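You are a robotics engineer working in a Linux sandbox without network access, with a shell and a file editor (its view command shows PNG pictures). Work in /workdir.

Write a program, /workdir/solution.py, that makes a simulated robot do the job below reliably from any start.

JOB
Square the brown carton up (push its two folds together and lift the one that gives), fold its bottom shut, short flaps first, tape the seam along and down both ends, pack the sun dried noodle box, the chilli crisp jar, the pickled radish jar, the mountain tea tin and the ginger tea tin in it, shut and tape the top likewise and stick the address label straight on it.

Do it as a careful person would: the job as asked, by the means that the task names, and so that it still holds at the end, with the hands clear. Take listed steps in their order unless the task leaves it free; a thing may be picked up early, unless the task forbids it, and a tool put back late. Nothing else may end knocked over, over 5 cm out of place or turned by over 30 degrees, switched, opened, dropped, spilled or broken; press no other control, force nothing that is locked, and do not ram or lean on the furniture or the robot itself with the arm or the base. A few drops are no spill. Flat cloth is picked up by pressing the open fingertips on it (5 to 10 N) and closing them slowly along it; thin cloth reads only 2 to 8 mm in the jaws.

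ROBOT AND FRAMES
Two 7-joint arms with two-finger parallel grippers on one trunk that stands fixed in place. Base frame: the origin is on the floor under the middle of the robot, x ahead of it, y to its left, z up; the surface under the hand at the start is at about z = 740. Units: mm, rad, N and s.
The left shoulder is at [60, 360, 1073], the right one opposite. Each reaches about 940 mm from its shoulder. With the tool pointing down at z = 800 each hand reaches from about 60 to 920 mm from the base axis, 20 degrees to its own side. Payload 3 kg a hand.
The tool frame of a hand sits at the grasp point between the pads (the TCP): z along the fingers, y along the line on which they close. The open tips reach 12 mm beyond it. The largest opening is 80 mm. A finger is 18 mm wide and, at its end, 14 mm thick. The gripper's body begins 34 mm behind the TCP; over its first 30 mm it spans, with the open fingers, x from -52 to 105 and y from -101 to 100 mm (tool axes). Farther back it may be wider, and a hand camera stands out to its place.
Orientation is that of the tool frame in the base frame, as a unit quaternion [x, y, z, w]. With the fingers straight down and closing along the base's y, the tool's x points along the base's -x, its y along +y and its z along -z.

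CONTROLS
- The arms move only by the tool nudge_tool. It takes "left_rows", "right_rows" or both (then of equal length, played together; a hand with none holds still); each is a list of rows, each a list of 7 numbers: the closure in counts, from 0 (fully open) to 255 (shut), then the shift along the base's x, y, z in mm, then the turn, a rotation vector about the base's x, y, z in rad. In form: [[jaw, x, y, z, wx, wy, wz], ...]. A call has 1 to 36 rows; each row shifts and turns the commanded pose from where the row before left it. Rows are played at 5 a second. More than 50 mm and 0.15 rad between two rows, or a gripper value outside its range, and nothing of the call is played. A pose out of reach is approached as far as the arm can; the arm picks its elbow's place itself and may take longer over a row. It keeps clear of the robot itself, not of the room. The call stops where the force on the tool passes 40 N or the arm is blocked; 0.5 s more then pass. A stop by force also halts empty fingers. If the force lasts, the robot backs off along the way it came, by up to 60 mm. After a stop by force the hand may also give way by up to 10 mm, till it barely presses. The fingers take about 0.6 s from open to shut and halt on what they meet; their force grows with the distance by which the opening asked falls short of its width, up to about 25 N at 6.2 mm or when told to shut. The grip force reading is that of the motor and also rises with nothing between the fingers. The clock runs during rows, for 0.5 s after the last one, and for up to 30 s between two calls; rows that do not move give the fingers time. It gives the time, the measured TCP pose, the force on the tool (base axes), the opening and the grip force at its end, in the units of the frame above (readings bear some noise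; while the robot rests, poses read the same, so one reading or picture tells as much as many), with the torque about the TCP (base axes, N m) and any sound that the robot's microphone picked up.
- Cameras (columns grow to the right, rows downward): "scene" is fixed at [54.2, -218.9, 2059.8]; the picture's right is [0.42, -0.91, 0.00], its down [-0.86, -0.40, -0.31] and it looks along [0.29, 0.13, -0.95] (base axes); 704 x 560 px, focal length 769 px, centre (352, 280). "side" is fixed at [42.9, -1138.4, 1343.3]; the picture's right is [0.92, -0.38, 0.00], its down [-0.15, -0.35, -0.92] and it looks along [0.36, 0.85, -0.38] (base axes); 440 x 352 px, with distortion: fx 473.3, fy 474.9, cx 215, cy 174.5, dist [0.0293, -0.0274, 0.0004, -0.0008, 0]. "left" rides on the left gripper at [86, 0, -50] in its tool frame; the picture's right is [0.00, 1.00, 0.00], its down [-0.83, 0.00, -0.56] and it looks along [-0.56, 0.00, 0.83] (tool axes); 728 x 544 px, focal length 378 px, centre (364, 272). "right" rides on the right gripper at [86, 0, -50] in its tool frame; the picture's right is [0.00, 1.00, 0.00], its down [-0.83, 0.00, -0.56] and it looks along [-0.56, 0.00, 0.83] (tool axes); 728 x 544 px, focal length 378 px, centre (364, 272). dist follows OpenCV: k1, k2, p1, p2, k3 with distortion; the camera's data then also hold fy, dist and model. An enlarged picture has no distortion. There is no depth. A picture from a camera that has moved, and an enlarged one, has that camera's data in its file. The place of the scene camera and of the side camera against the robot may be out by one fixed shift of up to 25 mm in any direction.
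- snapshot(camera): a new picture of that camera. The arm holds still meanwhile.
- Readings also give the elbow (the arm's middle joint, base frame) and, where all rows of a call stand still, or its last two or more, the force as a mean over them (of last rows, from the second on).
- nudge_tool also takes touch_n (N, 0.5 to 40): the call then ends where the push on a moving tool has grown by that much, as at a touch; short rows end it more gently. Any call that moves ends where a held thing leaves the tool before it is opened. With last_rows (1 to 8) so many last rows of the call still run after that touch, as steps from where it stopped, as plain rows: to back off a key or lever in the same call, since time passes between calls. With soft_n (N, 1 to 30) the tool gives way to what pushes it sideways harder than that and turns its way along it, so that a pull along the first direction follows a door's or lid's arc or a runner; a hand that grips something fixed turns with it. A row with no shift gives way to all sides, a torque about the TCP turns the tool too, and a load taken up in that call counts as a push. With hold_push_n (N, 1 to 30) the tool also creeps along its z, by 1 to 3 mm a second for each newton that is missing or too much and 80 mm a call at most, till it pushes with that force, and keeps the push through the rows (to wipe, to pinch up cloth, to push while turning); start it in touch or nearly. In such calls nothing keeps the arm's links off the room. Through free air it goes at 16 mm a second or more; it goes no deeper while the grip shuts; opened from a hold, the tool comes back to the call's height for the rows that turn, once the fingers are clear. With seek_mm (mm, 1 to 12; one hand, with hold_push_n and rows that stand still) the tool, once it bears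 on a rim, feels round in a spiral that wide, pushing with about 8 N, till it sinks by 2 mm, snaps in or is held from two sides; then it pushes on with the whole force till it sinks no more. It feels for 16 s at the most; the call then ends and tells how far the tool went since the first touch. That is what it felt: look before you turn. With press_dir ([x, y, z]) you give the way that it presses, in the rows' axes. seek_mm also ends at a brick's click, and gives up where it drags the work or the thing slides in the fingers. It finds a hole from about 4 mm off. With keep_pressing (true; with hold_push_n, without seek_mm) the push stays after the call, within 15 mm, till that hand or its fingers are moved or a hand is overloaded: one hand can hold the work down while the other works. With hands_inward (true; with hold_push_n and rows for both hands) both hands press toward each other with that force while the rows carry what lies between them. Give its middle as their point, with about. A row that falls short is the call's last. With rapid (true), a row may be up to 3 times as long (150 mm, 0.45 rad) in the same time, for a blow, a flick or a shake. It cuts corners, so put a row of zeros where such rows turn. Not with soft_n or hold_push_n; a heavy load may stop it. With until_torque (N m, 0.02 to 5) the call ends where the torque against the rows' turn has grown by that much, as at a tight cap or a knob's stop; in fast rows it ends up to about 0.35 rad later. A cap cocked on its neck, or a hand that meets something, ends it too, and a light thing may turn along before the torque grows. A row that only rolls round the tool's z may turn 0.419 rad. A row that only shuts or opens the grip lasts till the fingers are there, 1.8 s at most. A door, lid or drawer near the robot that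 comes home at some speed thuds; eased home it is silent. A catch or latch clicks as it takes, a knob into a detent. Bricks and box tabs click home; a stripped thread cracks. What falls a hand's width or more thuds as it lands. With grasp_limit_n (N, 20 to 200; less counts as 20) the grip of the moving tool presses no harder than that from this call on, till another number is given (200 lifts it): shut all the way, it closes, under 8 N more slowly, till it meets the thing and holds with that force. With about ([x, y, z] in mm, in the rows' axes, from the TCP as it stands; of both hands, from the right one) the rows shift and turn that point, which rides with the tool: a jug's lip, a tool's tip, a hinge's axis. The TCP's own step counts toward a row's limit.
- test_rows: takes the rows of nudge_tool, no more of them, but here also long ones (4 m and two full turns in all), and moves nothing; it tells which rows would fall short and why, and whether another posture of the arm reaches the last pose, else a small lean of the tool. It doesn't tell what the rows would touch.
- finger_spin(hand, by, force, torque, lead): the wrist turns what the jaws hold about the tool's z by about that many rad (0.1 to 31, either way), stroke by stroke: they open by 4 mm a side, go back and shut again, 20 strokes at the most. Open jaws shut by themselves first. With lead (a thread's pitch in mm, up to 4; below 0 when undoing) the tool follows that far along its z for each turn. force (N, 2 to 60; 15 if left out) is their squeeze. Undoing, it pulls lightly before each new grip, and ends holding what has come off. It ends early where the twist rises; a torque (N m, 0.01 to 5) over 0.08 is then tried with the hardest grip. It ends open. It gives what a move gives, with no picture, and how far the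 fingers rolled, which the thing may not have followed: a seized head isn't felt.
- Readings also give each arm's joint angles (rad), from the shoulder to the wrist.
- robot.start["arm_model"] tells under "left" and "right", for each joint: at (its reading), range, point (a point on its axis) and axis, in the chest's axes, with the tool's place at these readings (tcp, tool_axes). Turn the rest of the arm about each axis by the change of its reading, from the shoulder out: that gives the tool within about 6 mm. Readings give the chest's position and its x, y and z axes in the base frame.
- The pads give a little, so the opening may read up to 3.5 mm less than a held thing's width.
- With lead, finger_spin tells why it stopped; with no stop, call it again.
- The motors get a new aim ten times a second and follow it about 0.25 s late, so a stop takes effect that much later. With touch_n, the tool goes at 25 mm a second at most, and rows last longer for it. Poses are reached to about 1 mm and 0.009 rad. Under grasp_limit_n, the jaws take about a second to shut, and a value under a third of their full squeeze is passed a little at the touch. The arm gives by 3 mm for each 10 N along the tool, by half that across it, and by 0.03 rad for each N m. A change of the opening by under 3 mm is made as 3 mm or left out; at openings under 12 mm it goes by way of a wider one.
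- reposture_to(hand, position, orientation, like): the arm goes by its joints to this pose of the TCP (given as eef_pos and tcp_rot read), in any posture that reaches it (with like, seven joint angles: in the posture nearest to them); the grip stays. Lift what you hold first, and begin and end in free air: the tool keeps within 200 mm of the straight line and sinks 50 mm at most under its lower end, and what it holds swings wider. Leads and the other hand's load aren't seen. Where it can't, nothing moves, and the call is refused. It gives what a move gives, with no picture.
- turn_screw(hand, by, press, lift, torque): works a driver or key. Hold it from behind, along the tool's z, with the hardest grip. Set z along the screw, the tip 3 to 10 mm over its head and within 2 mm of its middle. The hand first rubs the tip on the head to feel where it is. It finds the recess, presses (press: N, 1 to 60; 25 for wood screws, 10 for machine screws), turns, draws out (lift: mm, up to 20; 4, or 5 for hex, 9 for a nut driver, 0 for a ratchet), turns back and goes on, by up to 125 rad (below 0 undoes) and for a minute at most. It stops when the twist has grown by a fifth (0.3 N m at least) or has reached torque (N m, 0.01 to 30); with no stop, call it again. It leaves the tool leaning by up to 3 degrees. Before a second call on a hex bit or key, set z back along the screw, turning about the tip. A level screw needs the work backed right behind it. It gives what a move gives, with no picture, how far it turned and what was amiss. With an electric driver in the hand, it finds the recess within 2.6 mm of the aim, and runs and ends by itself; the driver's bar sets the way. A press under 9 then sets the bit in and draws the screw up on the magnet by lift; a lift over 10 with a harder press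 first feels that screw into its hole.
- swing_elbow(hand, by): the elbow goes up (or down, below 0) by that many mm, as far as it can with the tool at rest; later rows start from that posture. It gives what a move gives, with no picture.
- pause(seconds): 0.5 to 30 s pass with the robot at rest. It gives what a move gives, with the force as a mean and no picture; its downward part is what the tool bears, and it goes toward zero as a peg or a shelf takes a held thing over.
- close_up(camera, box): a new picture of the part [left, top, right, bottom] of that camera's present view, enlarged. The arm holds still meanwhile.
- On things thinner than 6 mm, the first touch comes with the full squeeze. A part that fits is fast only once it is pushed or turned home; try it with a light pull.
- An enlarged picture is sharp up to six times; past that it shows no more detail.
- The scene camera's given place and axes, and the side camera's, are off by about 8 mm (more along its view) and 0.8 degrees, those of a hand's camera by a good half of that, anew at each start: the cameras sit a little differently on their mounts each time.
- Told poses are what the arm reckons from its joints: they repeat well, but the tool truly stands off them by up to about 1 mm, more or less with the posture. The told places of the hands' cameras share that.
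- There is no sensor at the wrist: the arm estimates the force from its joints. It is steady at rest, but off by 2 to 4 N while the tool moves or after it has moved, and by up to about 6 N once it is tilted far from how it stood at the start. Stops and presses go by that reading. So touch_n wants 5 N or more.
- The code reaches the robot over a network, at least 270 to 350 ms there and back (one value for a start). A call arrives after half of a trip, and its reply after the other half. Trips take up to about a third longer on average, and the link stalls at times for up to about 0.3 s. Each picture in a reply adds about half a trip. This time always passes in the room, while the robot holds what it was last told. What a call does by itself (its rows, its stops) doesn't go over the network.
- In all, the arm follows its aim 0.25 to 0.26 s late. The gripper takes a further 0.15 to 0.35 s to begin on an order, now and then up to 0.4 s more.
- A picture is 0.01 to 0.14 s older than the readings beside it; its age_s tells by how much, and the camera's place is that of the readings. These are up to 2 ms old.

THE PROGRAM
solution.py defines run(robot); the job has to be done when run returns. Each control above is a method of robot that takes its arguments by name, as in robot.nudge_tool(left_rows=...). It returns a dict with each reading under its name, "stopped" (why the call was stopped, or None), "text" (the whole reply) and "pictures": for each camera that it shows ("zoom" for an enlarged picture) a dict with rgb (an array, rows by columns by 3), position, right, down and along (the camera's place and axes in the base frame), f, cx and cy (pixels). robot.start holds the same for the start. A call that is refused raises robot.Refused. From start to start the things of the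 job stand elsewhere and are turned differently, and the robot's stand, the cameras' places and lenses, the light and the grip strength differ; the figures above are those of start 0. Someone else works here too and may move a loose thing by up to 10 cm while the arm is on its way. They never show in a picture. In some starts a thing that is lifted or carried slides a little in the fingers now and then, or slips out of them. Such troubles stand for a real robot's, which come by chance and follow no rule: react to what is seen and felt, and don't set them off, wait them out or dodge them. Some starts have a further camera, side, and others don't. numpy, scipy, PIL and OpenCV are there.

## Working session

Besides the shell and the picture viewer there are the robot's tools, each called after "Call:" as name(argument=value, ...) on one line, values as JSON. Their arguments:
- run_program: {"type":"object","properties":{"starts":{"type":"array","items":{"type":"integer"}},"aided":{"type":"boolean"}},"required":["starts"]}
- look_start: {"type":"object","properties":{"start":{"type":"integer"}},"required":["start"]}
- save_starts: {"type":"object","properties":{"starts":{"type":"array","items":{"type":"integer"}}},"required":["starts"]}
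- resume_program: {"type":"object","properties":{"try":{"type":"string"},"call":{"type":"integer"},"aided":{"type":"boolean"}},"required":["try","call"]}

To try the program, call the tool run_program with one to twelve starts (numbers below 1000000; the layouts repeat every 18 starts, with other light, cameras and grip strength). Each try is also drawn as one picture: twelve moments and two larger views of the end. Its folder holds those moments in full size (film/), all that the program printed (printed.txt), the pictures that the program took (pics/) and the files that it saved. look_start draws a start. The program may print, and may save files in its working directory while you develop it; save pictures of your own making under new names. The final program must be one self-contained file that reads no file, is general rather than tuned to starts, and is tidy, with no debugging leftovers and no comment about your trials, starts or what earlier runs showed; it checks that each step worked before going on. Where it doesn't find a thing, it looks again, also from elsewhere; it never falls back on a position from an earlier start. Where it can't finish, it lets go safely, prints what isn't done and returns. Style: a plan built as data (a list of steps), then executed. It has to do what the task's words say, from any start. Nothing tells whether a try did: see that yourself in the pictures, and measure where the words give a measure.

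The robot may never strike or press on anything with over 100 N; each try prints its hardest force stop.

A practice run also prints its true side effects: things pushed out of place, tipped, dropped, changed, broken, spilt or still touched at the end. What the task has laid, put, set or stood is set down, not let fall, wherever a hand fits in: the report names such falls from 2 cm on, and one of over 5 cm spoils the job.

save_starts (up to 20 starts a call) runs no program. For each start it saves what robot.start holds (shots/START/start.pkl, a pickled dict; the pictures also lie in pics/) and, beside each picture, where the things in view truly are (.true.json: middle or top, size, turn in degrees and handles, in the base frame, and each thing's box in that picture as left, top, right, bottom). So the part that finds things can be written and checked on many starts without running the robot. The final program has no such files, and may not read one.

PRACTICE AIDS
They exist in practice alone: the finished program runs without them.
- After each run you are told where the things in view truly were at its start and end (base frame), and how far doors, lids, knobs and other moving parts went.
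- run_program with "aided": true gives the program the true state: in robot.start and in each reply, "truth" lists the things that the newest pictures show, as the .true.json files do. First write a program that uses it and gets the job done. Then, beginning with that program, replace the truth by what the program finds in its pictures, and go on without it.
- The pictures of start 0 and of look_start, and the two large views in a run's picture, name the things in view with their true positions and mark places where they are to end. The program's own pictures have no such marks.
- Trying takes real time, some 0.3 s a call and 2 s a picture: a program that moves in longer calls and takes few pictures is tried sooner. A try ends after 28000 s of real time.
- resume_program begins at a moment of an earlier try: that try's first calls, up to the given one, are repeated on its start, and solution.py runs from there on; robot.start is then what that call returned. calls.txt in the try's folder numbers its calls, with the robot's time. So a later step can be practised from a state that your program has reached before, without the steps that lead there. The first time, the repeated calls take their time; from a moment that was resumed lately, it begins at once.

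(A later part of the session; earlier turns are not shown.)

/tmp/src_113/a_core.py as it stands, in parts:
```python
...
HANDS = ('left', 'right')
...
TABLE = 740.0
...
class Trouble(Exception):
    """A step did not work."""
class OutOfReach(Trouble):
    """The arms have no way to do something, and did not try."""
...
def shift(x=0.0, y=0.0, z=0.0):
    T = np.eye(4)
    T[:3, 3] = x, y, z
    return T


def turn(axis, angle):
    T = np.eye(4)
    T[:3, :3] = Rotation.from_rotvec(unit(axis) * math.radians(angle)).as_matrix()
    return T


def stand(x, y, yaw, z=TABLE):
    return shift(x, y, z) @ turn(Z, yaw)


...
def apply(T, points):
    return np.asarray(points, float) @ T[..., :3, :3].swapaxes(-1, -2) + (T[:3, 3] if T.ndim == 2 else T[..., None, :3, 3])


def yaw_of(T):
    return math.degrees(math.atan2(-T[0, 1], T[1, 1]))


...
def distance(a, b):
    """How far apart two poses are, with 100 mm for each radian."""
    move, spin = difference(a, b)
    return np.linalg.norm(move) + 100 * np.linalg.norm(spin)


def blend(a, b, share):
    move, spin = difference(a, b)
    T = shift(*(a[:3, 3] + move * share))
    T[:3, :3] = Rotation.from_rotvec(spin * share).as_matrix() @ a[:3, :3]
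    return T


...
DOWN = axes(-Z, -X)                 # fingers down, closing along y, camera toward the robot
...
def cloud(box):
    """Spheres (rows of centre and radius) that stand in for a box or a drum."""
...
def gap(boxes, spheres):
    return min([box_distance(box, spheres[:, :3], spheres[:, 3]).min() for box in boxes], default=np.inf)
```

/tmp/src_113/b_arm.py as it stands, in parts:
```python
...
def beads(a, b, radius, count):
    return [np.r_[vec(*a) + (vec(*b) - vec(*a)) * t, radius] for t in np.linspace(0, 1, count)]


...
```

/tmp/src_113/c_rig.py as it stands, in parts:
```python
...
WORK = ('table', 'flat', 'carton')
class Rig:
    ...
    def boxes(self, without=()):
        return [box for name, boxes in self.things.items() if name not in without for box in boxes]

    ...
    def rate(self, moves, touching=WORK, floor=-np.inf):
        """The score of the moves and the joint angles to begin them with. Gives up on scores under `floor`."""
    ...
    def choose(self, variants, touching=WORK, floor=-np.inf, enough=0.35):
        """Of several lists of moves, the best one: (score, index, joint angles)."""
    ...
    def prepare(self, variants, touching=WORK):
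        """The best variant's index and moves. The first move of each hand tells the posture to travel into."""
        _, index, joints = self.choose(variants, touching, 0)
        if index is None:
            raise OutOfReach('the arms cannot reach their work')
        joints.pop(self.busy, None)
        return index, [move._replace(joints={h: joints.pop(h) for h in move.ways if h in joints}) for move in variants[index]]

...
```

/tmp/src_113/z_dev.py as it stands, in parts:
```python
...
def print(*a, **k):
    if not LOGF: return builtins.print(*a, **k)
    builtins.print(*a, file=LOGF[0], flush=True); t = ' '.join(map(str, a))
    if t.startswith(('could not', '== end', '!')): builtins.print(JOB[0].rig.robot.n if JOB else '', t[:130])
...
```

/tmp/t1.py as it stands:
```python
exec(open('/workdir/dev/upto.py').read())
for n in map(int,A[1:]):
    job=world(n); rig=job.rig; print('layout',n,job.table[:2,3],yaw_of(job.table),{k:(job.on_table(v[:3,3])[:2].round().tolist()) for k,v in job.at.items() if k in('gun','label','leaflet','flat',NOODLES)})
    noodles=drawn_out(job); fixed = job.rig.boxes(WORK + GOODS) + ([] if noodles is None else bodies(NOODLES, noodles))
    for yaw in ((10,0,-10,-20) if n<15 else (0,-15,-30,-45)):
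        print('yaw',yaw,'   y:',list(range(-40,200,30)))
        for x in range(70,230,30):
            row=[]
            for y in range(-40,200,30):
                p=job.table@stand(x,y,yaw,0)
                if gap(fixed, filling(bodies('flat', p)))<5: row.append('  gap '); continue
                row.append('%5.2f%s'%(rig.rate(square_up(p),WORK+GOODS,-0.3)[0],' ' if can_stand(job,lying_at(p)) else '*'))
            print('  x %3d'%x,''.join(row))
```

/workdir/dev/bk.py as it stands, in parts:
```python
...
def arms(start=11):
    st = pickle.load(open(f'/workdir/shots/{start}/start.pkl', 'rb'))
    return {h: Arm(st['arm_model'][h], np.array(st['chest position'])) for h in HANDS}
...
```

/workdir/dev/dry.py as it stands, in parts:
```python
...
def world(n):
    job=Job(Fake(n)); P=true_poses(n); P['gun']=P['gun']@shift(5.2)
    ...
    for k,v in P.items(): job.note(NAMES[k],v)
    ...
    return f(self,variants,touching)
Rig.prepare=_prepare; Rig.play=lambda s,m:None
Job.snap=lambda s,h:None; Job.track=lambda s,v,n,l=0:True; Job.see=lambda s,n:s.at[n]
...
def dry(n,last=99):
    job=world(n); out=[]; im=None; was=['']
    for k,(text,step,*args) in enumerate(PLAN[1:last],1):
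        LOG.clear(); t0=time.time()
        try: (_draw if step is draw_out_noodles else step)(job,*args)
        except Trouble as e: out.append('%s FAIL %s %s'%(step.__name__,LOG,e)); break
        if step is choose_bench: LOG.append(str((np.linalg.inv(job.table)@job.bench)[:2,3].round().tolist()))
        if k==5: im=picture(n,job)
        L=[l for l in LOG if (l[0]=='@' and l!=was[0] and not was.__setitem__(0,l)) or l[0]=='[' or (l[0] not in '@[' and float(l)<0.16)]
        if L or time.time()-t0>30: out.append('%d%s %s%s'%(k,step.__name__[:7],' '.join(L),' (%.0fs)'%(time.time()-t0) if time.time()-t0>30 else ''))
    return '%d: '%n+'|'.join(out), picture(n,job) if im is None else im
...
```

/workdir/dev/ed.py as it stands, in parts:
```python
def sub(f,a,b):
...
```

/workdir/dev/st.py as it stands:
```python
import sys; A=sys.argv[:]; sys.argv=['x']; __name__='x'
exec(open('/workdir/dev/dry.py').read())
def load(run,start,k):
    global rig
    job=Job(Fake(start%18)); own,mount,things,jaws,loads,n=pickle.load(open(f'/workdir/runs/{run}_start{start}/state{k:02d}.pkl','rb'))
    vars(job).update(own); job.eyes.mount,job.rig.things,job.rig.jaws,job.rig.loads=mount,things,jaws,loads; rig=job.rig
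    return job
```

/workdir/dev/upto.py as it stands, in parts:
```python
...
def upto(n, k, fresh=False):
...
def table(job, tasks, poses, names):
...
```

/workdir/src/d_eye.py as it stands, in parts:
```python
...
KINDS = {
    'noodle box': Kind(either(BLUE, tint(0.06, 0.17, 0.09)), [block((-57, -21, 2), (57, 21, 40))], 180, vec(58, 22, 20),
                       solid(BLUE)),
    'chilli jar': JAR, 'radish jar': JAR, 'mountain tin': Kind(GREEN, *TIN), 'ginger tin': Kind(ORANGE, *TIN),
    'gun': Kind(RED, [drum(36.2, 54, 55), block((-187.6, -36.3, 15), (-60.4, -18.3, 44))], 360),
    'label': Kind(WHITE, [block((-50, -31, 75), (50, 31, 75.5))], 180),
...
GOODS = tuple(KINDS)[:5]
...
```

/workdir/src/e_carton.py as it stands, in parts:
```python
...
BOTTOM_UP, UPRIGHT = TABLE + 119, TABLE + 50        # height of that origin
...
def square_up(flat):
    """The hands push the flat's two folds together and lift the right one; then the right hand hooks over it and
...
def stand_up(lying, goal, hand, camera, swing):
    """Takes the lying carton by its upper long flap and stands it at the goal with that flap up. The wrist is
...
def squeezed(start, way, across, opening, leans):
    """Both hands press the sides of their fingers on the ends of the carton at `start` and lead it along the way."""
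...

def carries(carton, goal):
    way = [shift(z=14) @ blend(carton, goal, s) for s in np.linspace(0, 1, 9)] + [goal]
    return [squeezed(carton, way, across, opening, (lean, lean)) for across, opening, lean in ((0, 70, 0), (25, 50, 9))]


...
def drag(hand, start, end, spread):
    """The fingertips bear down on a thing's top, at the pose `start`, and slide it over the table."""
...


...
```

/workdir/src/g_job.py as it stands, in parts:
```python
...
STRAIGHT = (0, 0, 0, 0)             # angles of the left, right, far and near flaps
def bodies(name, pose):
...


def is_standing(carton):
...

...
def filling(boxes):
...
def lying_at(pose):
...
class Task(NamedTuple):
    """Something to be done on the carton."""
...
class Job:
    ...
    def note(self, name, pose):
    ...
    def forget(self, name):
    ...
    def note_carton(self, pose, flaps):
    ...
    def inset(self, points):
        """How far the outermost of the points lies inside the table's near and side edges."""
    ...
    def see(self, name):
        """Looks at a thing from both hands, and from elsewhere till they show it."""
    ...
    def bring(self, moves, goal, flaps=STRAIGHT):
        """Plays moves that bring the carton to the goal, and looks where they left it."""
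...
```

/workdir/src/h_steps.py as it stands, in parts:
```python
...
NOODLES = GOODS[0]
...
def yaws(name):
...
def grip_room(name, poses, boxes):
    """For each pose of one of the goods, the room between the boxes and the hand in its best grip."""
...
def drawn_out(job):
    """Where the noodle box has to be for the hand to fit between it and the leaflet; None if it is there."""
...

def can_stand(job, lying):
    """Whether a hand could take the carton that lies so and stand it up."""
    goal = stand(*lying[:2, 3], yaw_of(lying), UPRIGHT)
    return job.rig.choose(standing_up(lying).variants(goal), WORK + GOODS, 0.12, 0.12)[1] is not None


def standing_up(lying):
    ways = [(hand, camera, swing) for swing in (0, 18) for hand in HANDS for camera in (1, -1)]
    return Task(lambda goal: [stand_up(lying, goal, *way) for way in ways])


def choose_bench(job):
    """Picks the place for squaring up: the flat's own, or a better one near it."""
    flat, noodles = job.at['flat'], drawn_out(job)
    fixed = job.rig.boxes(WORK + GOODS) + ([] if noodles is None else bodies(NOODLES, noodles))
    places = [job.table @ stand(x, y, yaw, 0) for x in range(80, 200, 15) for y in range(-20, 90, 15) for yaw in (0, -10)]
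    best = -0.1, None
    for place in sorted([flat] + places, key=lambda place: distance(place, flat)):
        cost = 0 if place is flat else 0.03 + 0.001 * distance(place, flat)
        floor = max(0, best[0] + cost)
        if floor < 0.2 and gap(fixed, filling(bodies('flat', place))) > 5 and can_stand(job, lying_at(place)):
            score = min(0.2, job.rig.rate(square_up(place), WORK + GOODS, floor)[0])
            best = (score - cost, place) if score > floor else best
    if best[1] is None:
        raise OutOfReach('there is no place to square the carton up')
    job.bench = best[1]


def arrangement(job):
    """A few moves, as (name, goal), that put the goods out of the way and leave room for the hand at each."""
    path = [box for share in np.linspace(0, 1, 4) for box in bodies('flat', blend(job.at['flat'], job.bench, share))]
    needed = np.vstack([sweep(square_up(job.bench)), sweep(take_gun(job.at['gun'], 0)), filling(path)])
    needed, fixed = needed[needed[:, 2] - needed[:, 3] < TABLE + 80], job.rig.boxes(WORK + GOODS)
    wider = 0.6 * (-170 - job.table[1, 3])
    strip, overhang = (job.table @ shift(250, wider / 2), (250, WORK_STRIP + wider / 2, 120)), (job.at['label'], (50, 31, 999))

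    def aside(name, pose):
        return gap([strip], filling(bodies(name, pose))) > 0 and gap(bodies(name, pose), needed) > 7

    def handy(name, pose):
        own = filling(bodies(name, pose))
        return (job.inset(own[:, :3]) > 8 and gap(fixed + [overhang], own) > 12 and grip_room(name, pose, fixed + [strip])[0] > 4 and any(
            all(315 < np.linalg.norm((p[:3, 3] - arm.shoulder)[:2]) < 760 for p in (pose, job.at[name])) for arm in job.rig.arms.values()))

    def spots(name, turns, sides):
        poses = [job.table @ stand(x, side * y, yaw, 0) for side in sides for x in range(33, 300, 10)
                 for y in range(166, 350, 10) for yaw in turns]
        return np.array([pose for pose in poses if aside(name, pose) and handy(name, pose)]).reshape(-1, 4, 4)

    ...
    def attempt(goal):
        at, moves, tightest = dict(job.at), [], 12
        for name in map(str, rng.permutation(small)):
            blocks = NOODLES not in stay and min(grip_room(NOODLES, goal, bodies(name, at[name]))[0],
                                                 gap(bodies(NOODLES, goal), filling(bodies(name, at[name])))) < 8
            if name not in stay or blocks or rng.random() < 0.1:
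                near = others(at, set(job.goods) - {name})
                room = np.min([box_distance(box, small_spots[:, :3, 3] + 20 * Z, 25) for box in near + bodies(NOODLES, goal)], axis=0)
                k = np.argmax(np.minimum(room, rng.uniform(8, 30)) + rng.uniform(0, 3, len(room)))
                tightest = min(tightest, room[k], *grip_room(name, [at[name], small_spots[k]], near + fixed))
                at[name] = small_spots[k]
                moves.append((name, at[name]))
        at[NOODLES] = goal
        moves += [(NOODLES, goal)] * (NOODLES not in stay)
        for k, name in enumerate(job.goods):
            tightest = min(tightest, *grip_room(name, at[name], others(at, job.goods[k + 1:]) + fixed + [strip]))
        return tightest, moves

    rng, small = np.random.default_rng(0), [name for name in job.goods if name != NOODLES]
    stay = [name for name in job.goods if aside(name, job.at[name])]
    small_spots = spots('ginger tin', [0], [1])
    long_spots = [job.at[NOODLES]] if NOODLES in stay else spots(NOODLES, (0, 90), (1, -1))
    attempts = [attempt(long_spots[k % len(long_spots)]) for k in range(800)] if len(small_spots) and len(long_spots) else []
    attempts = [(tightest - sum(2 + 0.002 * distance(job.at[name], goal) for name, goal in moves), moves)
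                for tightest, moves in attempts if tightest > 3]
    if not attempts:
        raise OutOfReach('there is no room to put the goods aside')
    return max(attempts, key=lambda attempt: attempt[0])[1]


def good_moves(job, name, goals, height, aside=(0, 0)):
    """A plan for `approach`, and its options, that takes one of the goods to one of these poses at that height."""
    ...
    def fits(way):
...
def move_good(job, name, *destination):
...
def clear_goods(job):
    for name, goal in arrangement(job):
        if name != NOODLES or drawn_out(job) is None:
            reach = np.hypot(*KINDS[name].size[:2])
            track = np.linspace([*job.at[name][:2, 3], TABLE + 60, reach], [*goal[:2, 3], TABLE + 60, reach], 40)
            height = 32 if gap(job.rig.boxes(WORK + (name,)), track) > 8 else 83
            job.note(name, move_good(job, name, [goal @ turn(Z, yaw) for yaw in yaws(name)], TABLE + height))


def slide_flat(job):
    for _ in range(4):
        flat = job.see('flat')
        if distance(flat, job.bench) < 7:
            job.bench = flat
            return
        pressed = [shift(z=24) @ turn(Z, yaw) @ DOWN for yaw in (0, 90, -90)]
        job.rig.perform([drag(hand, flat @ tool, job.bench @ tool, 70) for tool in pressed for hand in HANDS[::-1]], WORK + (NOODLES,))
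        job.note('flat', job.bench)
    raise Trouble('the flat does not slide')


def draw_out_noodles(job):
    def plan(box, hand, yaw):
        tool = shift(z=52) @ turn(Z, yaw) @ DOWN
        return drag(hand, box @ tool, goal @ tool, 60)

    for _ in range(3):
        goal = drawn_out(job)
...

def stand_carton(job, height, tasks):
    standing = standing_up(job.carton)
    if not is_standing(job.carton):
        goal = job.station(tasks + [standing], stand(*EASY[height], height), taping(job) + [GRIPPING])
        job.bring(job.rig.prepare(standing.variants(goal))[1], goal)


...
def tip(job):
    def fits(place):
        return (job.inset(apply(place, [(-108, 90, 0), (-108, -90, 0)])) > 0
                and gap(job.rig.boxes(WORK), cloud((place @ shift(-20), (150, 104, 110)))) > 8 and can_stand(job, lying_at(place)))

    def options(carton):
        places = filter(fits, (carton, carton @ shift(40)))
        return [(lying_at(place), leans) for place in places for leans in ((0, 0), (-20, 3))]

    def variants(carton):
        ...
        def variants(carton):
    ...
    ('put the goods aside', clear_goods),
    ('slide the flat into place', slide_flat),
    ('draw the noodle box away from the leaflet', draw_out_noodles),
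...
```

View /workdir/pics/lay.png

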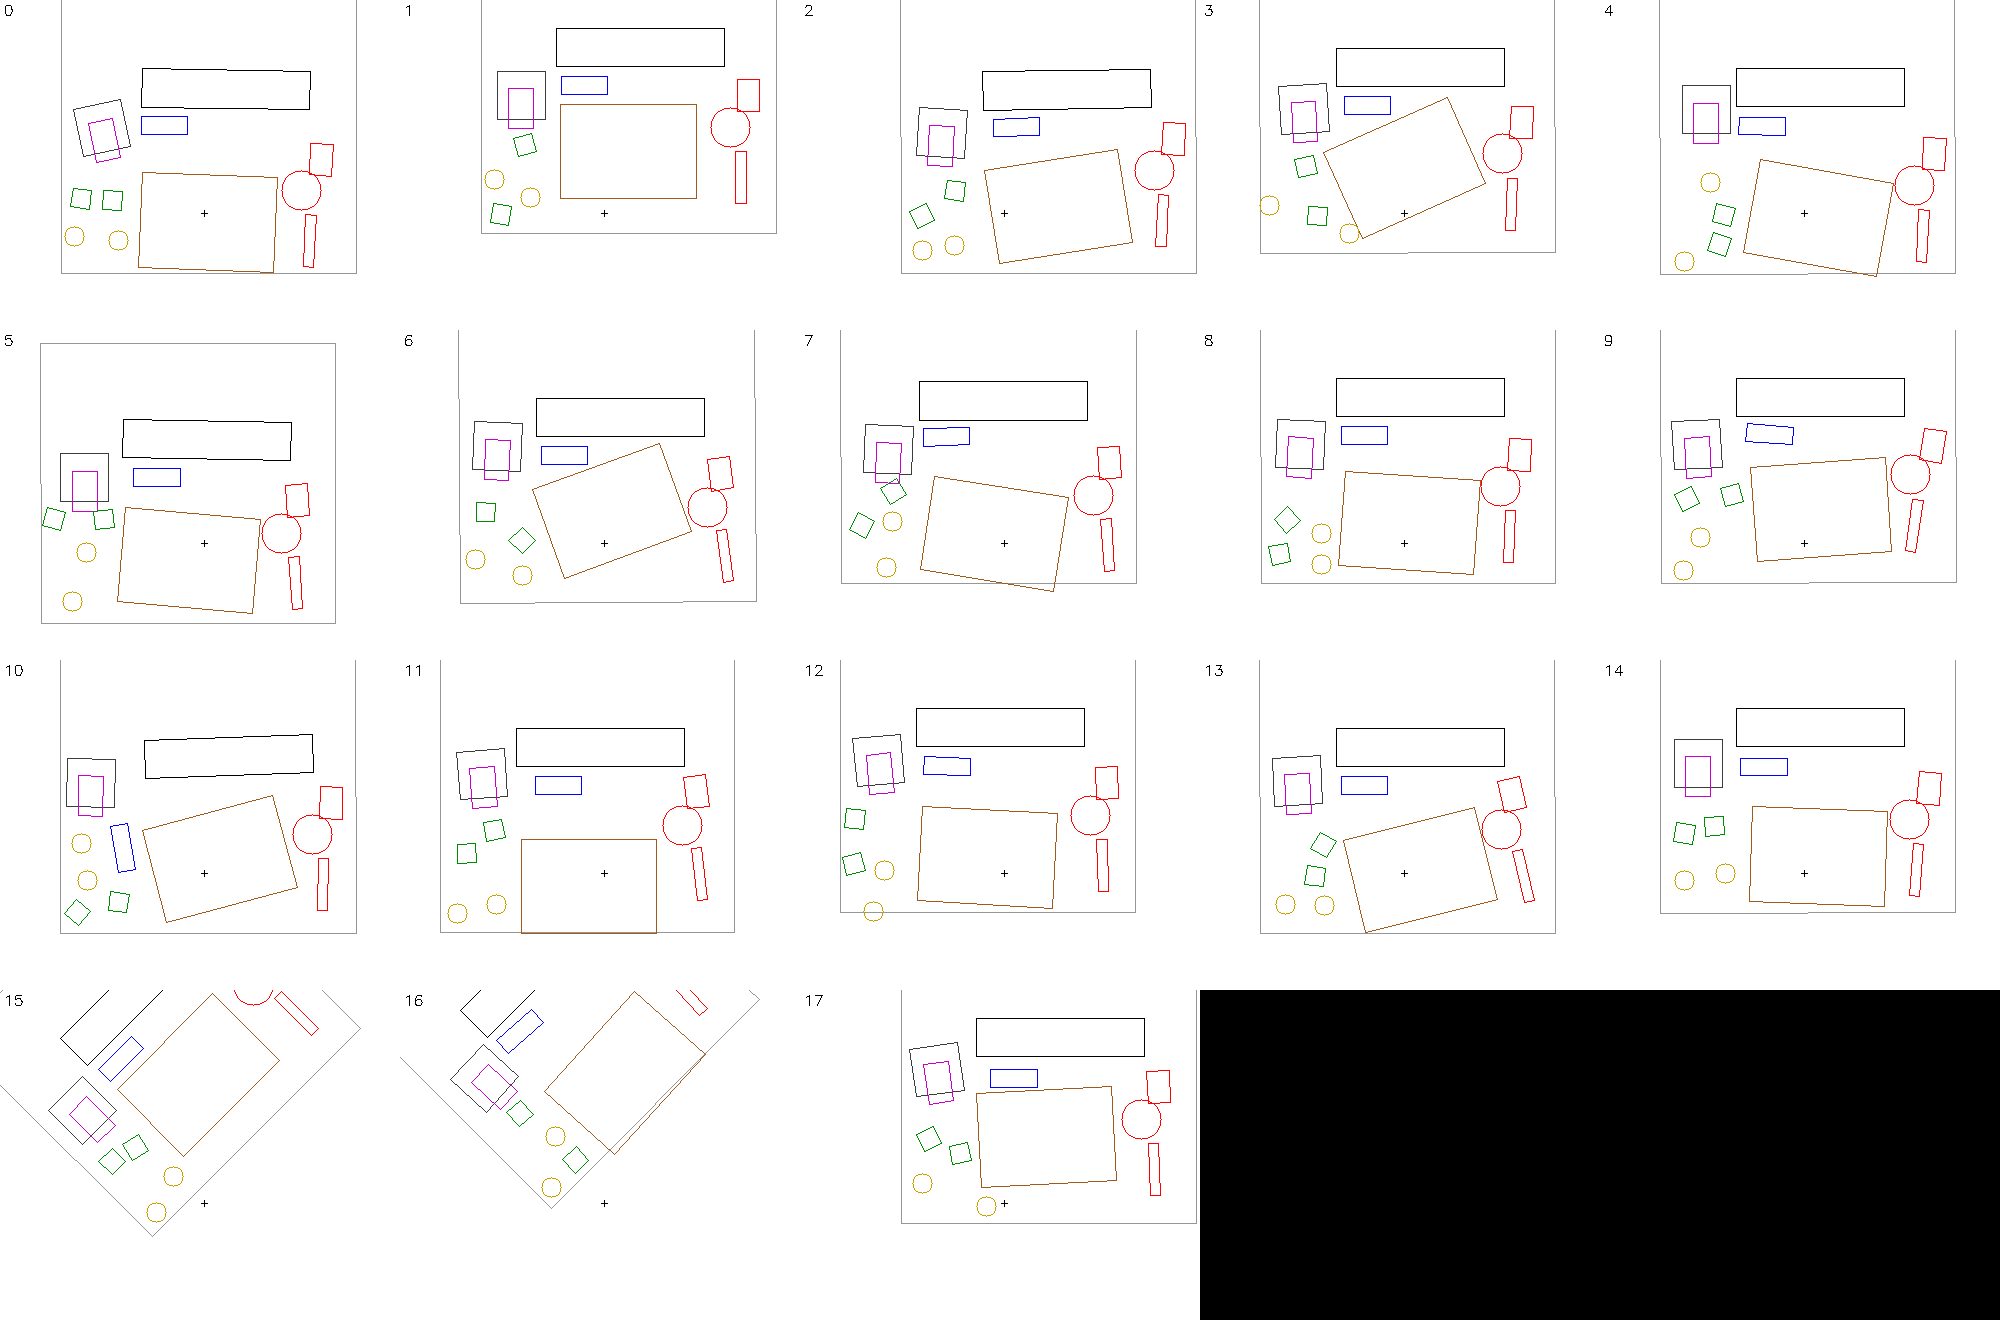

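```bash
cd /workdir && export OMP_NUM_THREADS=1; (timeout 550 python3 /tmp/t1.py 2 > /tmp/o2.txt &) ; timeout 550 python3 /tmp/t1.py 5 7 > /tmp/o5.txt; sleep 5; cat /tmp/o2.txt /tmp/o5.txt | grep -v "gap   gap   gap   gap   gap   gap   gap"; cat /tmp/t2.py
```

```text
layout 2 [ 260.4 -270.1] 0.10424315471659278 {'flat': [167.0, -25.0], 'gun': [263.0, -265.0], 'leaflet': [411.0, -48.0], 'noodle box': [366.0, 79.0], 'label': [318.0, 268.0]}
yaw 10    y: [-40, -10, 20, 50, 80, 110, 140, 170]
  x  70 -0.01*-0.52*-1.09*-1.16*-0.38*-0.42*-0.38*-0.01*
  x 100  0.06* 0.09* 0.10* 0.10* 0.10* 0.10* 0.10* 0.09*
  x 130 -0.21* 0.16* 0.15* 0.14* 0.14* 0.11* 0.11* 0.10*
  x 160 -0.31*-0.10* 0.18* 0.21* 0.20* 0.16*  gap   gap 
yaw 0    y: [-40, -10, 20, 50, 80, 110, 140, 170]
  x  70 -1.08*-2.67*-3.10*-2.26*-3.78*-3.02*-0.62*-1.72 
  x 100  0.05* 0.03* 0.00*-0.89*-0.26*-0.40*-0.41 -0.40 
  x 130 -0.10* 0.12* 0.12* 0.10* 0.09* 0.09* 0.09  0.09 
  x 160 -0.33* 0.06* 0.15* 0.10* 0.09* 0.11* 0.14  0.14 
yaw -10    y: [-40, -10, 20, 50, 80, 110, 140, 170]
  x  70 -4.52*-1.84*-3.37*-5.03*-5.93*-5.91 -4.98 -3.23 
  x 100 -1.48*-2.14*-2.88*-2.07*-1.20*-1.13 -2.32 -0.70 
  x 130  0.06* 0.03*-0.25*-0.30*-1.08 -0.39 -0.43 -0.61 
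yaw -20    y: [-40, -10, 20, 50, 80, 110, 140, 170]
  x  70 -4.97*-8.56*-11.89*-21.48*-20.54 -14.95 -12.77 -9.61 
  x 100 -4.83*-2.35*-4.28*-5.74 -6.35 -6.01 -4.76 -2.74 
  x 130   gap   gap   gap -1.20 -1.00   gap   gap   gap 
layout 5 [ 210.  -119.6] 0.043386081814216194 {'flat': [157.0, -2.0], 'gun': [230.0, -233.0], 'leaflet': [410.0, -46.0], 'noodle box': [365.0, 78.0], 'label': [331.0, 258.0]}
yaw 10    y: [-40, -10, 20, 50, 80, 110, 140, 170]
  x  70   gap -1.90*-0.79*-0.78 -0.93 -4.95 -9.52 -13.27 
  x 100   gap -0.46*-0.33*-0.64 -0.63 -0.81 -3.67 -6.50 
  x 130   gap -0.32*-0.15* 0.08 -0.51 -0.53 -0.55 -1.55 
  x 160   gap -0.38*-0.24*-0.23  0.08  0.03 -0.50   gap 
yaw 0    y: [-40, -10, 20, 50, 80, 110, 140, 170]
  x  70   gap -9.66*-7.53 -0.62 -0.64 -0.64 -2.56 -4.70*
  x 100   gap -2.48*-1.01 -0.71 -0.43 -0.54 -0.55 -0.63*
  x 130   gap   gap -0.29 -0.41 -0.41 -0.41 -0.48 -0.25*
  x 160   gap   gap -0.04  0.04 -0.18 -0.20 -0.13 -0.09 
yaw -10    y: [-40, -10, 20, 50, 80, 110, 140, 170]
  x  70   gap   gap -17.49 -11.95 -0.48 -0.44 -0.55*-0.61*
  x 100   gap -10.14 -7.77 -4.82 -1.44 -0.67 -0.40*-0.49*
  x 130   gap   gap -1.24 -0.76 -0.67 -0.57 -0.55*-0.52*
  x 160   gap   gap -0.67   gap   gap   gap   gap   gap 
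yaw -20    y: [-40, -10, 20, 50, 80, 110, 140, 170]
  x  70   gap -0.41 -38.83 -21.46 -12.08*-5.88*-0.92*-0.80*
  x 100 -53.87 -22.93 -15.88 -10.63 -5.83*-1.28*-0.71*-0.49*
  x 130   gap   gap -7.14 -3.98 -0.82 -0.82*-0.29*-0.63*
layout 7 [ 310.3 -121.2] 0.0883937887109909 {'flat': [124.0, -13.0], 'gun': [223.0, -262.0], 'leaflet': [408.0, -37.0], 'noodle box': [367.0, 106.0], 'label': [302.0, 252.0]}
yaw 10    y: [-40, -10, 20, 50, 80, 110, 140, 170]
  x  70 -0.06* 0.10* 0.10* 0.09  0.08  0.08 -0.40 -0.35 
  x 100 -0.30* 0.12* 0.10* 0.11  0.10  0.10  0.10  0.08 
  x 130 -0.33*-0.23*-0.01  0.12  0.11  0.11  0.14  0.14 
  x 160 -0.42*-0.24*-0.24  0.17  0.18  0.18   gap   gap 
yaw 0    y: [-40, -10, 20, 50, 80, 110, 140, 170]
  x  70  0.04* 0.05  0.07  0.08  0.01 -0.10 -0.12 -0.00 
  x 100   gap  0.12  0.13  0.12  0.06  0.00  0.07  0.03 
  x 130   gap -0.06  0.19  0.19  0.13  0.07  0.08  0.12 
  x 160   gap -0.09   gap   gap   gap   gap   gap   gap 
yaw -10    y: [-40, -10, 20, 50, 80, 110, 140, 170]
  x  70 -0.44 -0.43 -0.33 -0.32 -0.37 -0.38 -0.38*-0.15*
  x 100   gap  0.03 -0.38 -0.34 -0.08 -0.11 -0.10 -0.14*
  x 130   gap  0.04  0.02   gap   gap   gap   gap   gap 
yaw -20    y: [-40, -10, 20, 50, 80, 110, 140, 170]
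  x  70 -1.57 -0.71 -0.72 -0.59 -0.65 -0.34*-0.70*-0.71*
  x 100 -0.52 -0.60 -0.28 -0.67   gap -0.40 -0.25*-0.42*
  x 130   gap   gap   gap -0.47   gap   gap   gap   gap 
exec(open('/workdir/dev/upto.py').read())
for n,x,y,yaw in [(2,160,20,0),(2,160,50,10),(15,130,20,0),(15,100,20,-15),(16,100,50,-15)]:
    job=world(n); rig=job.rig; p=job.table@stand(x,y,yaw,0); L=lying_at(p); goal=stand(*L[:2,3],yaw_of(L),UPRIGHT)
    for g in GOODS: job.forget(g)
    job.forget('flat'); job.note_carton(L,STRAIGHT)
    print('==',n,p[:2,3],yaw_of(p))
    for mv in standing_up(L).variants(goal): why(mv)
```

```bash
cd /workdir && export OMP_NUM_THREADS=1; cat > /tmp/t2.py <<'E'
exec(open('/workdir/dev/upto.py').read())
for n,x,y,yaw in [(2,160,20,0),(2,160,80,0),(2,160,80,10)]:
    job=world(n); rig=job.rig; p=job.table@stand(x,y,yaw,0); L=lying_at(p); goal=stand(*L[:2,3],yaw_of(L),UPRIGHT)
    for g in GOODS: job.forget(g)
    job.forget('flat'); job.note_carton(L,STRAIGHT)
    print('==',n,p[:2,3],yaw_of(p))
    for mv in standing_up(L).variants(goal): why(mv)
E
python3 /tmp/t2.py | cut -c1-250
```

```text
== 2 [ 420.3 -249.8] 0.10424315471659278
left [-0.83, -0.83, -0.83, -0.84, -0.84, -0.89] err 0 at 20/21 [ 492.3 -249.7 1090. ] limit j4 0.87 at 20 j4min 0.97 j6 0.80 {'trunk': (23, 10)}
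left [-0.83, -0.83, -0.83, -0.84] err 0 at 20/21 [ 492.3 -249.7 1090. ] limit j7 0.02 at 20 j4min 0.97 j6 0.82 {'trunk': (23, 10)}
right [-26.85] err 158 at 20/21 [ 492.3 -249.7 1090. ] limit j6 0.00 at 0 j4min 1.69 j6 0.07 {'trunk': (-33, 10)}
right [-26.85] err 158 at 20/21 [ 492.3 -249.7 1090. ] limit j4 0.00 at 3 j4min 1.69 j6 0.08 {'trunk': (4, 10)}
left [-5.0] err 50 at 20/21 [ 492.4 -267.7 1090. ] limit j4 0.01 at 19 j4min 0.12 j6 1.61 {'trunk': (13, 1)}
left [-0.06, -0.06, -0.06, -0.06] err 0 at 11/21 [ 447.1 -231.8  963. ] limit j7 0.18 at 20 j4min 1.47 j6 0.56 {'trunk': (71, 28)}
right [-29.98] err 265 at 4/21 [ 290.4 -268.   886. ] limit j4 0.00 at 2 j4min 2.28 j6 0.07 {'trunk': (-89, 1)}
right [-11.23] err 89 at 3/21 [ 290.3 -232.   954. ] limit j4 0.00 at 0 j4min 2.24 j6 0.69 {'trunk': (63, 28)}
== 2 [ 420.2 -189.8] 0.10424315471659278
left [-0.28, -0.28, -0.28, -0.29, -0.29, -0.36] err 0 at 11/21 [ 447.  -189.8  963. ] limit j4 0.93 at 3 j4min 1.35 j6 0.69 {}
left [-0.28, -0.29, -0.29] err 0 at 11/21 [ 447.  -189.8  963. ] limit j7 0.08 at 20 j4min 1.33 j6 0.82 {'trunk': (61, 34)}
right [-0.94] err 0 at 3/21 [ 290.2 -190.   954. ] limit j6 0.00 at 0 j4min 2.27 j6 0.03 {'trunk': (-85, 53)}
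right [-27.39] err 238 at 3/21 [ 290.2 -190.   954. ] limit j2 0.00 at 0 j4min 2.18 j6 0.49 {'table': (10, 80), 'trunk': (-86, 34)}
left [-0.97] err 1 at 20/21 [ 492.3 -207.7 1090. ] limit j4 0.40 at 20 j4min 0.50 j6 1.08 {'trunk': (13, 3)}
left [0.17, 0.03, -1.17, -1.24] err 0 at 11/21 [ 447.  -171.8  963. ] limit j7 0.20 at 20 j4min 1.68 j6 0.56 {}
right [-7.93] err 70 at 3/21 [ 290.3 -208.   954. ] limit j4 0.00 at 2 j4min 2.29 j6 0.09 {'trunk': (-68, 3)}
right [-0.55] err 5 at 3/21 [ 290.2 -172.   954. ] limit j4 0.00 at 3 j4min 2.17 j6 0.70 {}
== 2 [ 420.2 -189.8] 10.104243154716592
left [-0.73, -0.73, -0.74, -0.74, -0.75, -0.79] err 0 at 11/21 [ 446.6 -185.1  963. ] limit j2 1.08 at 17 j4min 1.41 j6 0.81 {'trunk': (26, 17)}
left [-0.73, -0.74, -0.74, -0.75] err 0 at 11/21 [ 446.6 -185.1  963. ] limit j7 0.11 at 20 j4min 1.41 j6 0.82 {'trunk': (26, 17)}
right [-27.98] err 164 at 20/21 [ 491.1 -177.2 1090. ] limit j6 0.00 at 0 j4min 1.59 j6 0.03 {'trunk': (-2, 17)}
right [-27.98] err 164 at 20/21 [ 491.1 -177.2 1090. ] limit j4 0.00 at 2 j4min 1.59 j6 0.03 {'trunk': (24, 17)}
left [-1.11, -1.12, -1.12, -1.12, -1.18, -1.19] err 0 at 20/21 [ 494.3 -194.9 1090. ] limit j4 0.50 at 20 j4min 0.60 j6 1.29 {'trunk': (14, 10)}
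left [-0.01, -0.01, -0.01, -0.02] err 0 at 11/21 [ 443.5 -167.4  963. ] limit j7 0.10 at 20 j4min 1.80 j6 0.38 {}
right [-15.86] err 138 at 4/21 [ 295.4 -230.3  886. ] limit j4 0.00 at 2 j4min 2.24 j6 0.07 {'trunk': (-55, 10)}
right [-11.21] err 95 at 3/21 [ 289.1 -194.9  954. ] limit j4 0.00 at 0 j4min 2.19 j6 0.67 {'trunk': (56, 41)}
```

```bash
cd /workdir && export OMP_NUM_THREADS=1; cat > /tmp/e1.py <<'E'
exec(open('/workdir/dev/ed.py').read())
s=open('/workdir/src/h_steps.py').read()
a=s.index('def can_stand(job, lying):'); b=s.index('def arrangement(job):')
s=s[:a]+'''def standing_up(lying):
    ways = [(hand, camera, swing) for swing in (0, 18) for hand in HANDS for camera in (1, -1)]
    return Task(lambda goal: [stand_up(lying, goal, *way) for way in ways])


def can_stand(job, place, least=0.12):
    """Whether a hand could take the carton, if it lay at that place, and stand it up."""
    goal = stand(*place[:2, 3], yaw_of(place), UPRIGHT)
    return job.rig.choose(standing_up(lying_at(place)).variants(goal), WORK + GOODS, least, least)[1] is not None


def can_lie(job, place):
    return (job.inset(apply(place, [(-108, 90, 0), (-108, -90, 0)])) > 0
            and gap(job.rig.boxes(WORK), cloud((place @ shift(-20), (150, 104, 110)))) > 8 and can_stand(job, place))


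def blocks_noodles(job, flat):
    noodles = drawn_out(job)
    return noodles is not None and gap(bodies(NOODLES, noodles), filling(bodies('flat', flat))) < 5


def choose_bench(job):
    """Picks the place for squaring up: the flat's own, or a better one near it."""
    flat, fixed = job.at['flat'], job.rig.boxes(WORK + GOODS)
    places = [job.table @ stand(x, y, yaw, 0) for x in range(80, 280, 15) for y in range(-20, 90, 15) for yaw in (0, 10, -10)]
    best = -0.2, None
    for place in sorted([flat] + places, key=lambda place: distance(place, flat)):
        cost = 0.03 * (place is not flat) + 0.001 * distance(place, flat) + 0.02 * blocks_noodles(job, place)
        floor = max(0, best[0] + cost)
        if floor < 0.2 and gap(fixed, filling(bodies('flat', place))) > 5:
            score = min(0.2, job.rig.rate(square_up(place), WORK + GOODS, floor)[0])
            if score > floor:
                best = max(best, (score - cost - 0.06 * (not can_stand(job, place)), place), key=lambda option: option[0])
    if best[1] is None:
        raise OutOfReach('there is no place to square the carton up')
    job.bench = best[1]


def waiting_place(job):
    """Where the flat leaves room for drawing the noodle box out."""
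    places = [job.bench] + [blend(job.at['flat'], job.table @ shift(90), share) for share in np.linspace(0, 1, 11)]
    return next((place for place in places if not blocks_noodles(job, place)), places[-1])


'''+s[b:]
open('/workdir/src/h_steps.py','w').write(s)
sub('h_steps.py','''    path = [box for share in np.linspace(0, 1, 4) for box in bodies('flat', blend(job.at['flat'], job.bench, share))]
''','''    path = [box for end in (job.at['flat'], job.bench) for share in np.linspace(0, 1, 4)
            for box in bodies('flat', blend(waiting_place(job), end, share))]
''')
sub('h_steps.py','''    def aside(name, pose):
        return gap([strip], filling(bodies(name, pose))) > 0 and gap(bodies(name, pose), needed) > 7
''','''    def aside(name, pose, margin):
        return gap([strip], filling(bodies(name, pose))) > margin and gap(bodies(name, pose), needed) > 7 + margin
''')
sub('h_steps.py','''for side in sides for x in range(33, 300, 10)
                 for y in range(166, 350, 10) for yaw in turns]
        return np.array([pose for pose in poses if aside(name, pose) and handy(name, pose)]).reshape(-1, 4, 4)''',
'''for side in sides for x in range(33, 560, 10)
                 for y in range(166, 350, 10) for yaw in turns]
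        return np.array([pose for pose in poses if aside(name, pose, 2) and handy(name, pose)]).reshape(-1, 4, 4)''')
sub('h_steps.py','''if aside(name, job.at[name])]''','''if aside(name, job.at[name], -2)]''')
sub('h_steps.py','''np.argmax(np.minimum(room, rng.uniform(8, 30)) + rng.uniform(0, 3, len(room)))''',
'''np.argmax(np.minimum(room, rng.uniform(8, 30)) + rng.uniform(0, 3, len(room)) - rng.uniform(0, 0.1) * small_spots[:, 0, 3])''')
sub('h_steps.py','''def slide_flat(job):
    for _ in range(4):
        flat = job.see('flat')
        if distance(flat, job.bench) < 7:
            job.bench = flat
            return
''','''def slide_flat(job, goal):
    for _ in range(4):
        flat = job.see('flat')
        if distance(flat, goal) < 7:
            return flat
''')
sub('h_steps.py','''job.bench @ tool, 70) for tool in pressed for hand in HANDS[::-1]], WORK + (NOODLES,))
        job.note('flat', job.bench)
    raise Trouble('the flat does not slide')


def draw_out_noodles(job):
    def plan(box, hand, yaw):
        tool = shift(z=52) @ turn(Z, yaw) @ DOWN
        return drag(hand, box @ tool, goal @ tool, 60)

''','''goal @ tool, 70) for tool in pressed for hand in HANDS[::-1]], WORK + (NOODLES,))
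        job.note('flat', goal)
    raise Trouble('the flat does not slide')


def make_way(job):
    if blocks_noodles(job, job.at['flat']):
        slide_flat(job, waiting_place(job))


def draw_out_noodles(job):
    def plan(box, hand, yaw):
        tool = shift(z=52) @ turn(Z, yaw) @ DOWN
        return drag(hand, box @ tool, goal @ tool, 60)

''')
sub('h_steps.py','''        slide_flat(job)
        clear_goods(job)
''','''        job.bench = slide_flat(job, job.bench)
        clear_goods(job)
''')
sub('h_steps.py',"('slide the flat into place', slide_flat),","('make way for the noodle box', make_way),")
sub('h_steps.py','''def stand_carton(job, height, tasks):
    standing = standing_up(job.carton)
    if not is_standing(job.carton):
        goal''','''def shift_lying(job):
    """Carries the lying carton to where a hand can take it by its flap."""
    here = stand(*job.carton[:2, 3], yaw_of(job.carton), TABLE + 99)
    places = [here @ stand(x, y, yaw, 0) for x in range(0, 140, 20) for y in range(-60, 140, 30) for yaw in (0, -10)]
    for place in sorted(places, key=lambda place: distance(place, here @ shift(60))):
        moves = squeezed(here @ shift(0, job.skew / 2), lifted(here, place, job.skew / 2), 0, 50, (0, 0))
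        if can_lie(job, place) and job.rig.rate(moves)[0] > 0.05:
            return job.bring(job.rig.prepare([moves])[1], lying_at(place))


def stand_carton(job, height, tasks):
    if not is_standing(job.carton):
        if not can_stand(job, job.carton, 0.07):
            shift_lying(job)
        standing = standing_up(job.carton)
        goal''')
sub('h_steps.py','''        moves = squeezed(here @ shift(0, job.skew / 2), lifted(here, place, job.skew / 2), 0, 50, (0, 0))
        if can_lie(job, place) and job.rig.rate(moves)[0] > 0.05:
            return job.bring(job.rig.prepare([moves])[1], lying_at(place))
''','''        variants = carries(here @ top, place @ top, [(0, 50, 0), (0, 50, 9)])
        if can_lie(job, place) and job.rig.choose(variants)[0] > 0.05:
            return job.bring(job.rig.prepare(variants)[1], lying_at(place))
''')
sub('h_steps.py','''    here = stand(*job.carton[:2, 3], yaw_of(job.carton), TABLE + 99)
''','''    here, top = stand(*job.carton[:2, 3], yaw_of(job.carton), TABLE + 99), shift(0, job.skew / 2)
''')
sub('e_carton.py','''def carries(carton, goal):
''','''def carries(carton, goal, grips=((0, 70, 0), (25, 50, 9))):
''')
sub('e_carton.py','''for across, opening, lean in ((0, 70, 0), (25, 50, 9))]''','''for across, opening, lean in grips]''')
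sub('h_steps.py','''    def fits(place):
        return (job.inset(apply(place, [(-108, 90, 0), (-108, -90, 0)])) > 0
                and gap(job.rig.boxes(WORK), cloud((place @ shift(-20), (150, 104, 110)))) > 8 and can_stand(job, lying_at(place)))

    def options(carton):
        places = filter(fits, (carton, carton @ shift(40)))
''','''    def options(carton):
        places = [place for place in (carton, carton @ shift(40)) if can_lie(job, place)]
''')
E
python3 /tmp/e1.py && sed -i 's/if k==5: im=picture(n,job)/if k==5: im=picture(n,job); rect(im,job.bench,118,169,(200,200,0))/; s/job.bench)\[:2,3\].round().tolist()))/job.bench)[:2,3].round().tolist()+[round(yaw_of(job.bench)-yaw_of(job.table))]))/' dev/dry.py && (OMP_NUM_THREADS=1 timeout 570 python3 dev/dry.py 8 2 5 7 0 1 17 2>&1 | cut -c1-400)
```

```text
left [-0.26, -0.26, -0.27, -0.27, -0.28, -0.28] err 0 at 24/25 [ 742.9   46.8 1090. ] limit j2 0.70 at 18 j4min 0.93 j6 0.56 {'ginger tin': (132, 35), 'leaflet': (-28, -46), 'label': (126, 12)}
right [-0.35, -0.37, -0.37, -0.41, -0.56] err 0 at 24/25 [ 793.7 -465.1 1090. ] limit j7 0.23 at 0 j4min 1.03 j6 0.42 {'leaflet': (-38, -48), 'label': (156, 17)}
left [0.46, 0.45, 0.44, 0.44, 0.4] err 0 at 24/25 [ 782.9  155.5 1090. ] limit j2 0.69 at 18 j4min 0.93 j6 0.70 {'leaflet': (59, -1), 'label': (125, 3)}
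left [0.52, 0.51, 0.5, 0.49] err 0 at 24/25 [ 763.9  115.4 1090. ] limit j2 0.72 at 18 j4min 1.00 j6 0.68 {'leaflet': (63, 6), 'label': (125, 3)}
2: 1choose_ [155.0, 25.0, 10] (37s)|clear_goods FAIL ['-1.26'] the arms cannot reach their work
5: 1choose_ [170.0, 55.0, 0]|clear_goods FAIL ['-1.20'] the arms cannot reach their work
7: 1choose_ [140.0, 10.0, 0]|clear_goods FAIL ['-0.08'] the arms cannot reach their work
0: 1choose_ [140.0, 40.0, 0]|5clear_g 0.03|6square 0.12 @401,-130,0|7stand_b @400,-135,-22 (43s)
1: 1choose_ [155.0, 25.0, 0]|6square @514,-196,0|7stand_b @440,-135,-38 (46s)
17: 1choose_ [155.0, 85.0, 0]|6square @515,-186,0|7stand_b @440,-135,-38
```

```bash
cd /workdir && export OMP_NUM_THREADS=1; cat > /tmp/e1.py <<'E'
exec(open('/workdir/dev/ed.py').read())
sub('h_steps.py','''        own = filling(bodies(name, pose))
        return (job.inset(own[:, :3]) > 8 and gap(fixed + [overhang], own) > 12 and grip_room(name, pose, fixed + [strip])[0] > 4 and any(
            all(315 < np.linalg.norm((p[:3, 3] - arm.shoulder)[:2]) < 760 for p in (pose, job.at[name])) for arm in job.rig.arms.values()))
''','''        own, hand = filling(bodies(name, pose)), np.array(beads(*apply(pose, [100 * Z, 260 * Z]), 115, 3))
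        reaches = [[np.linalg.norm((p[:3, 3] - arm.shoulder)[:2]) for p in (pose, job.at[name])] for arm in job.rig.arms.values()]
        return (any(315 < min(reach) and max(reach) < 740 for reach in reaches) and job.inset(own[:, :3]) > 8
                and gap(job.rig.things['leaflet'], hand) > 0 and gap(fixed + [overhang], own) > 12
                and grip_room(name, pose, fixed + [strip])[0] > 4)
''')
E
python3 /tmp/e1.py && (OMP_NUM_THREADS=1 timeout 570 python3 dev/dry.py 8 2 5 7 0  2>&1 | cut -c1-400)
```

```text
left [0.47, 0.47, 0.46, 0.45, 0.43, 0.35] err 0 at 24/25 [ 742.8  156.8 1090. ] limit j2 0.83 at 18 j4min 1.26 j6 0.57 {'ginger tin': (132, 27), 'leaflet': (45, -11), 'label': (126, 6)}
left [0.63, 0.62, 0.61, 0.6] err 0 at 24/25 [ 753.9  135.4 1090. ] limit j2 0.77 at 18 j4min 1.14 j6 0.68 {'leaflet': (75, 13), 'label': (125, 3)}
2: 1choose_ [155.0, 25.0, 10] (35s)|6square @415,-244,10|7stand_b @508,-197,0 @420,-185,0 (112s)
5: 1choose_ [170.0, 55.0, 0]|clear_goods FAIL ['-0.33'] the arms cannot reach their work
7: 1choose_ [140.0, 10.0, 0]|5clear_g 0.09|6square @450,-111,0|7stand_b @420,-135,-30
0: 1choose_ [140.0, 40.0, 0]|5clear_g 0.03|6square 0.12 @401,-130,0|7stand_b @400,-135,-22 (42s)
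```

```bash
cd /workdir && export OMP_NUM_THREADS=1; cat > /tmp/e1.py <<'E'
exec(open('/workdir/dev/ed.py').read())
sub('h_steps.py','''    if not attempts:
        raise OutOfReach('there is no room to put the goods aside')
    return max(attempts, key=lambda attempt: attempt[0])[1]
''','''    for _, moves in sorted(attempts, key=lambda attempt: -attempt[0])[:40]:
        if all(reachable(*move) for move in moves):
            return moves
    raise OutOfReach('there is no room to put the goods aside')


def aside_of(job, name, goal):
    """The destination of one of the goods on the table. It is carried low where nothing is in its way."""
    reach = np.hypot(*KINDS[name].size[:2])
    track = np.linspace([*job.at[name][:2, 3], TABLE + 60, reach], [*goal[:2, 3], TABLE + 60, reach], 40)
    return [goal @ turn(Z, yaw) for yaw in yaws(name)], TABLE + (32 if gap(job.rig.boxes(WORK + (name,)), track) > 8 else 88)
''')
sub('h_steps.py','''    rng, small = np.random''','''    def reachable(name, goal):
        start = drawn_out(job) if name == NOODLES and drawn_out(job) is not None else job.at[name]
        plan, options = good_moves(job, name, *aside_of(job, name, goal))
        return job.rig.choose([plan(start, *option) for option in options[:24]], WORK + GOODS, 0.05, 0.05)[1] is not None

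    rng, small = np.random''')
sub('h_steps.py','''            reach = np.hypot(*KINDS[name].size[:2])
            track = np.linspace([*job.at[name][:2, 3], TABLE + 60, reach], [*goal[:2, 3], TABLE + 60, reach], 40)
            height = 32 if gap(job.rig.boxes(WORK + (name,)), track) > 8 else 83
            job.note(name, move_good(job, name, [goal @ turn(Z, yaw) for yaw in yaws(name)], TABLE + height))
''','''            job.note(name, move_good(job, name, *aside_of(job, name, goal)))
''')
E
python3 /tmp/e1.py && sed -i 's/^Rig.prepare=_prepare;/_mg=move_good\ndef move_good(job,name,*d):\n    g=_mg(job,name,*d)\n    if d[1]<TABLE+130: LOG.append("[%s %d,%d]"%(name[:3],*job.on_table(g[:3,3])[:2]))\n    return g\nRig.prepare=_prepare;/' dev/dry.py && (OMP_NUM_THREADS=1 timeout 570 python3 dev/dry.py 7 2>&1 | cut -c1-300)
```

```text
0: 1choose_ [140.0, 40.0, 0]|clear_goods FAIL [] there is no room to put the goods aside
1: 1choose_ [155.0, 25.0, 0]|clear_goods FAIL [] there is no room to put the goods aside
2: 1choose_ [155.0, 25.0, 10] (36s)|2clear_g [chi 233,336] [mou 33,256] [gin 473,336] [rad 43,326]|5clear_g [noo 163,296]|6square @415,-244,10
3: 1choose_ [170.0, 70.0, 10]|clear_goods FAIL [] there is no room to put the goods aside
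4: 1choose_ [185.0, 40.0, 0] (32s)|clear_goods FAIL [] there is no room to put the goods aside
5: 1choose_ [170.0, 55.0, 0]|clear_goods FAIL [] there is no room to put the goods aside
6: 1choose_ [215.0, 70.0, 10]|clear_goods FAIL [] there is no room to put the goods aside
7: 1choose_ [140.0, 10.0, 0]|clear_goods FAIL [] there is no room to put the goods aside
8: 1choose_ [155.0, 40.0, 0]|clear_goods FAIL [] there is no room to put the goods aside
9: 1choose_ [170.0, 10.0, 0]|clear_goods FAIL [] there is no room to put the goods aside
10: 1choose_ [185.0, 25.0, 0]|clear_goods FAIL [] there is no room to put the goods aside
11: 1choose_ [170.0, 25.0, 0]|2clear_g [gin 283,336] [mou 243,266] [rad 33,236]|5clear_g [noo 113,286]|6square @432,-92,0
12: 1choose_ [139.0, 3.0, -3]|2clear_g [rad 93,255] [gin 43,336]|5clear_g [noo 143,335]|6square @450,-116,-3
13: 1choose_ [185.0, 40.0, 0]|clear_goods FAIL [] there is no room to put the goods aside
14: 1choose_ [140.0, 10.0, 0]|clear_goods FAIL [] there is no room to put the goods aside
15: 1choose_ [155.0, 10.0, 0] (32s)|clear_goods FAIL [] there is no room to put the goods aside
16: 1choose_ [95.0, 10.0, -10] (43s)|clear_goods FAIL [] there is no room to put the goods aside
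17: 1choose_ [155.0, 85.0, 0]|clear_goods FAIL [] there is no room to put the goods aside
```

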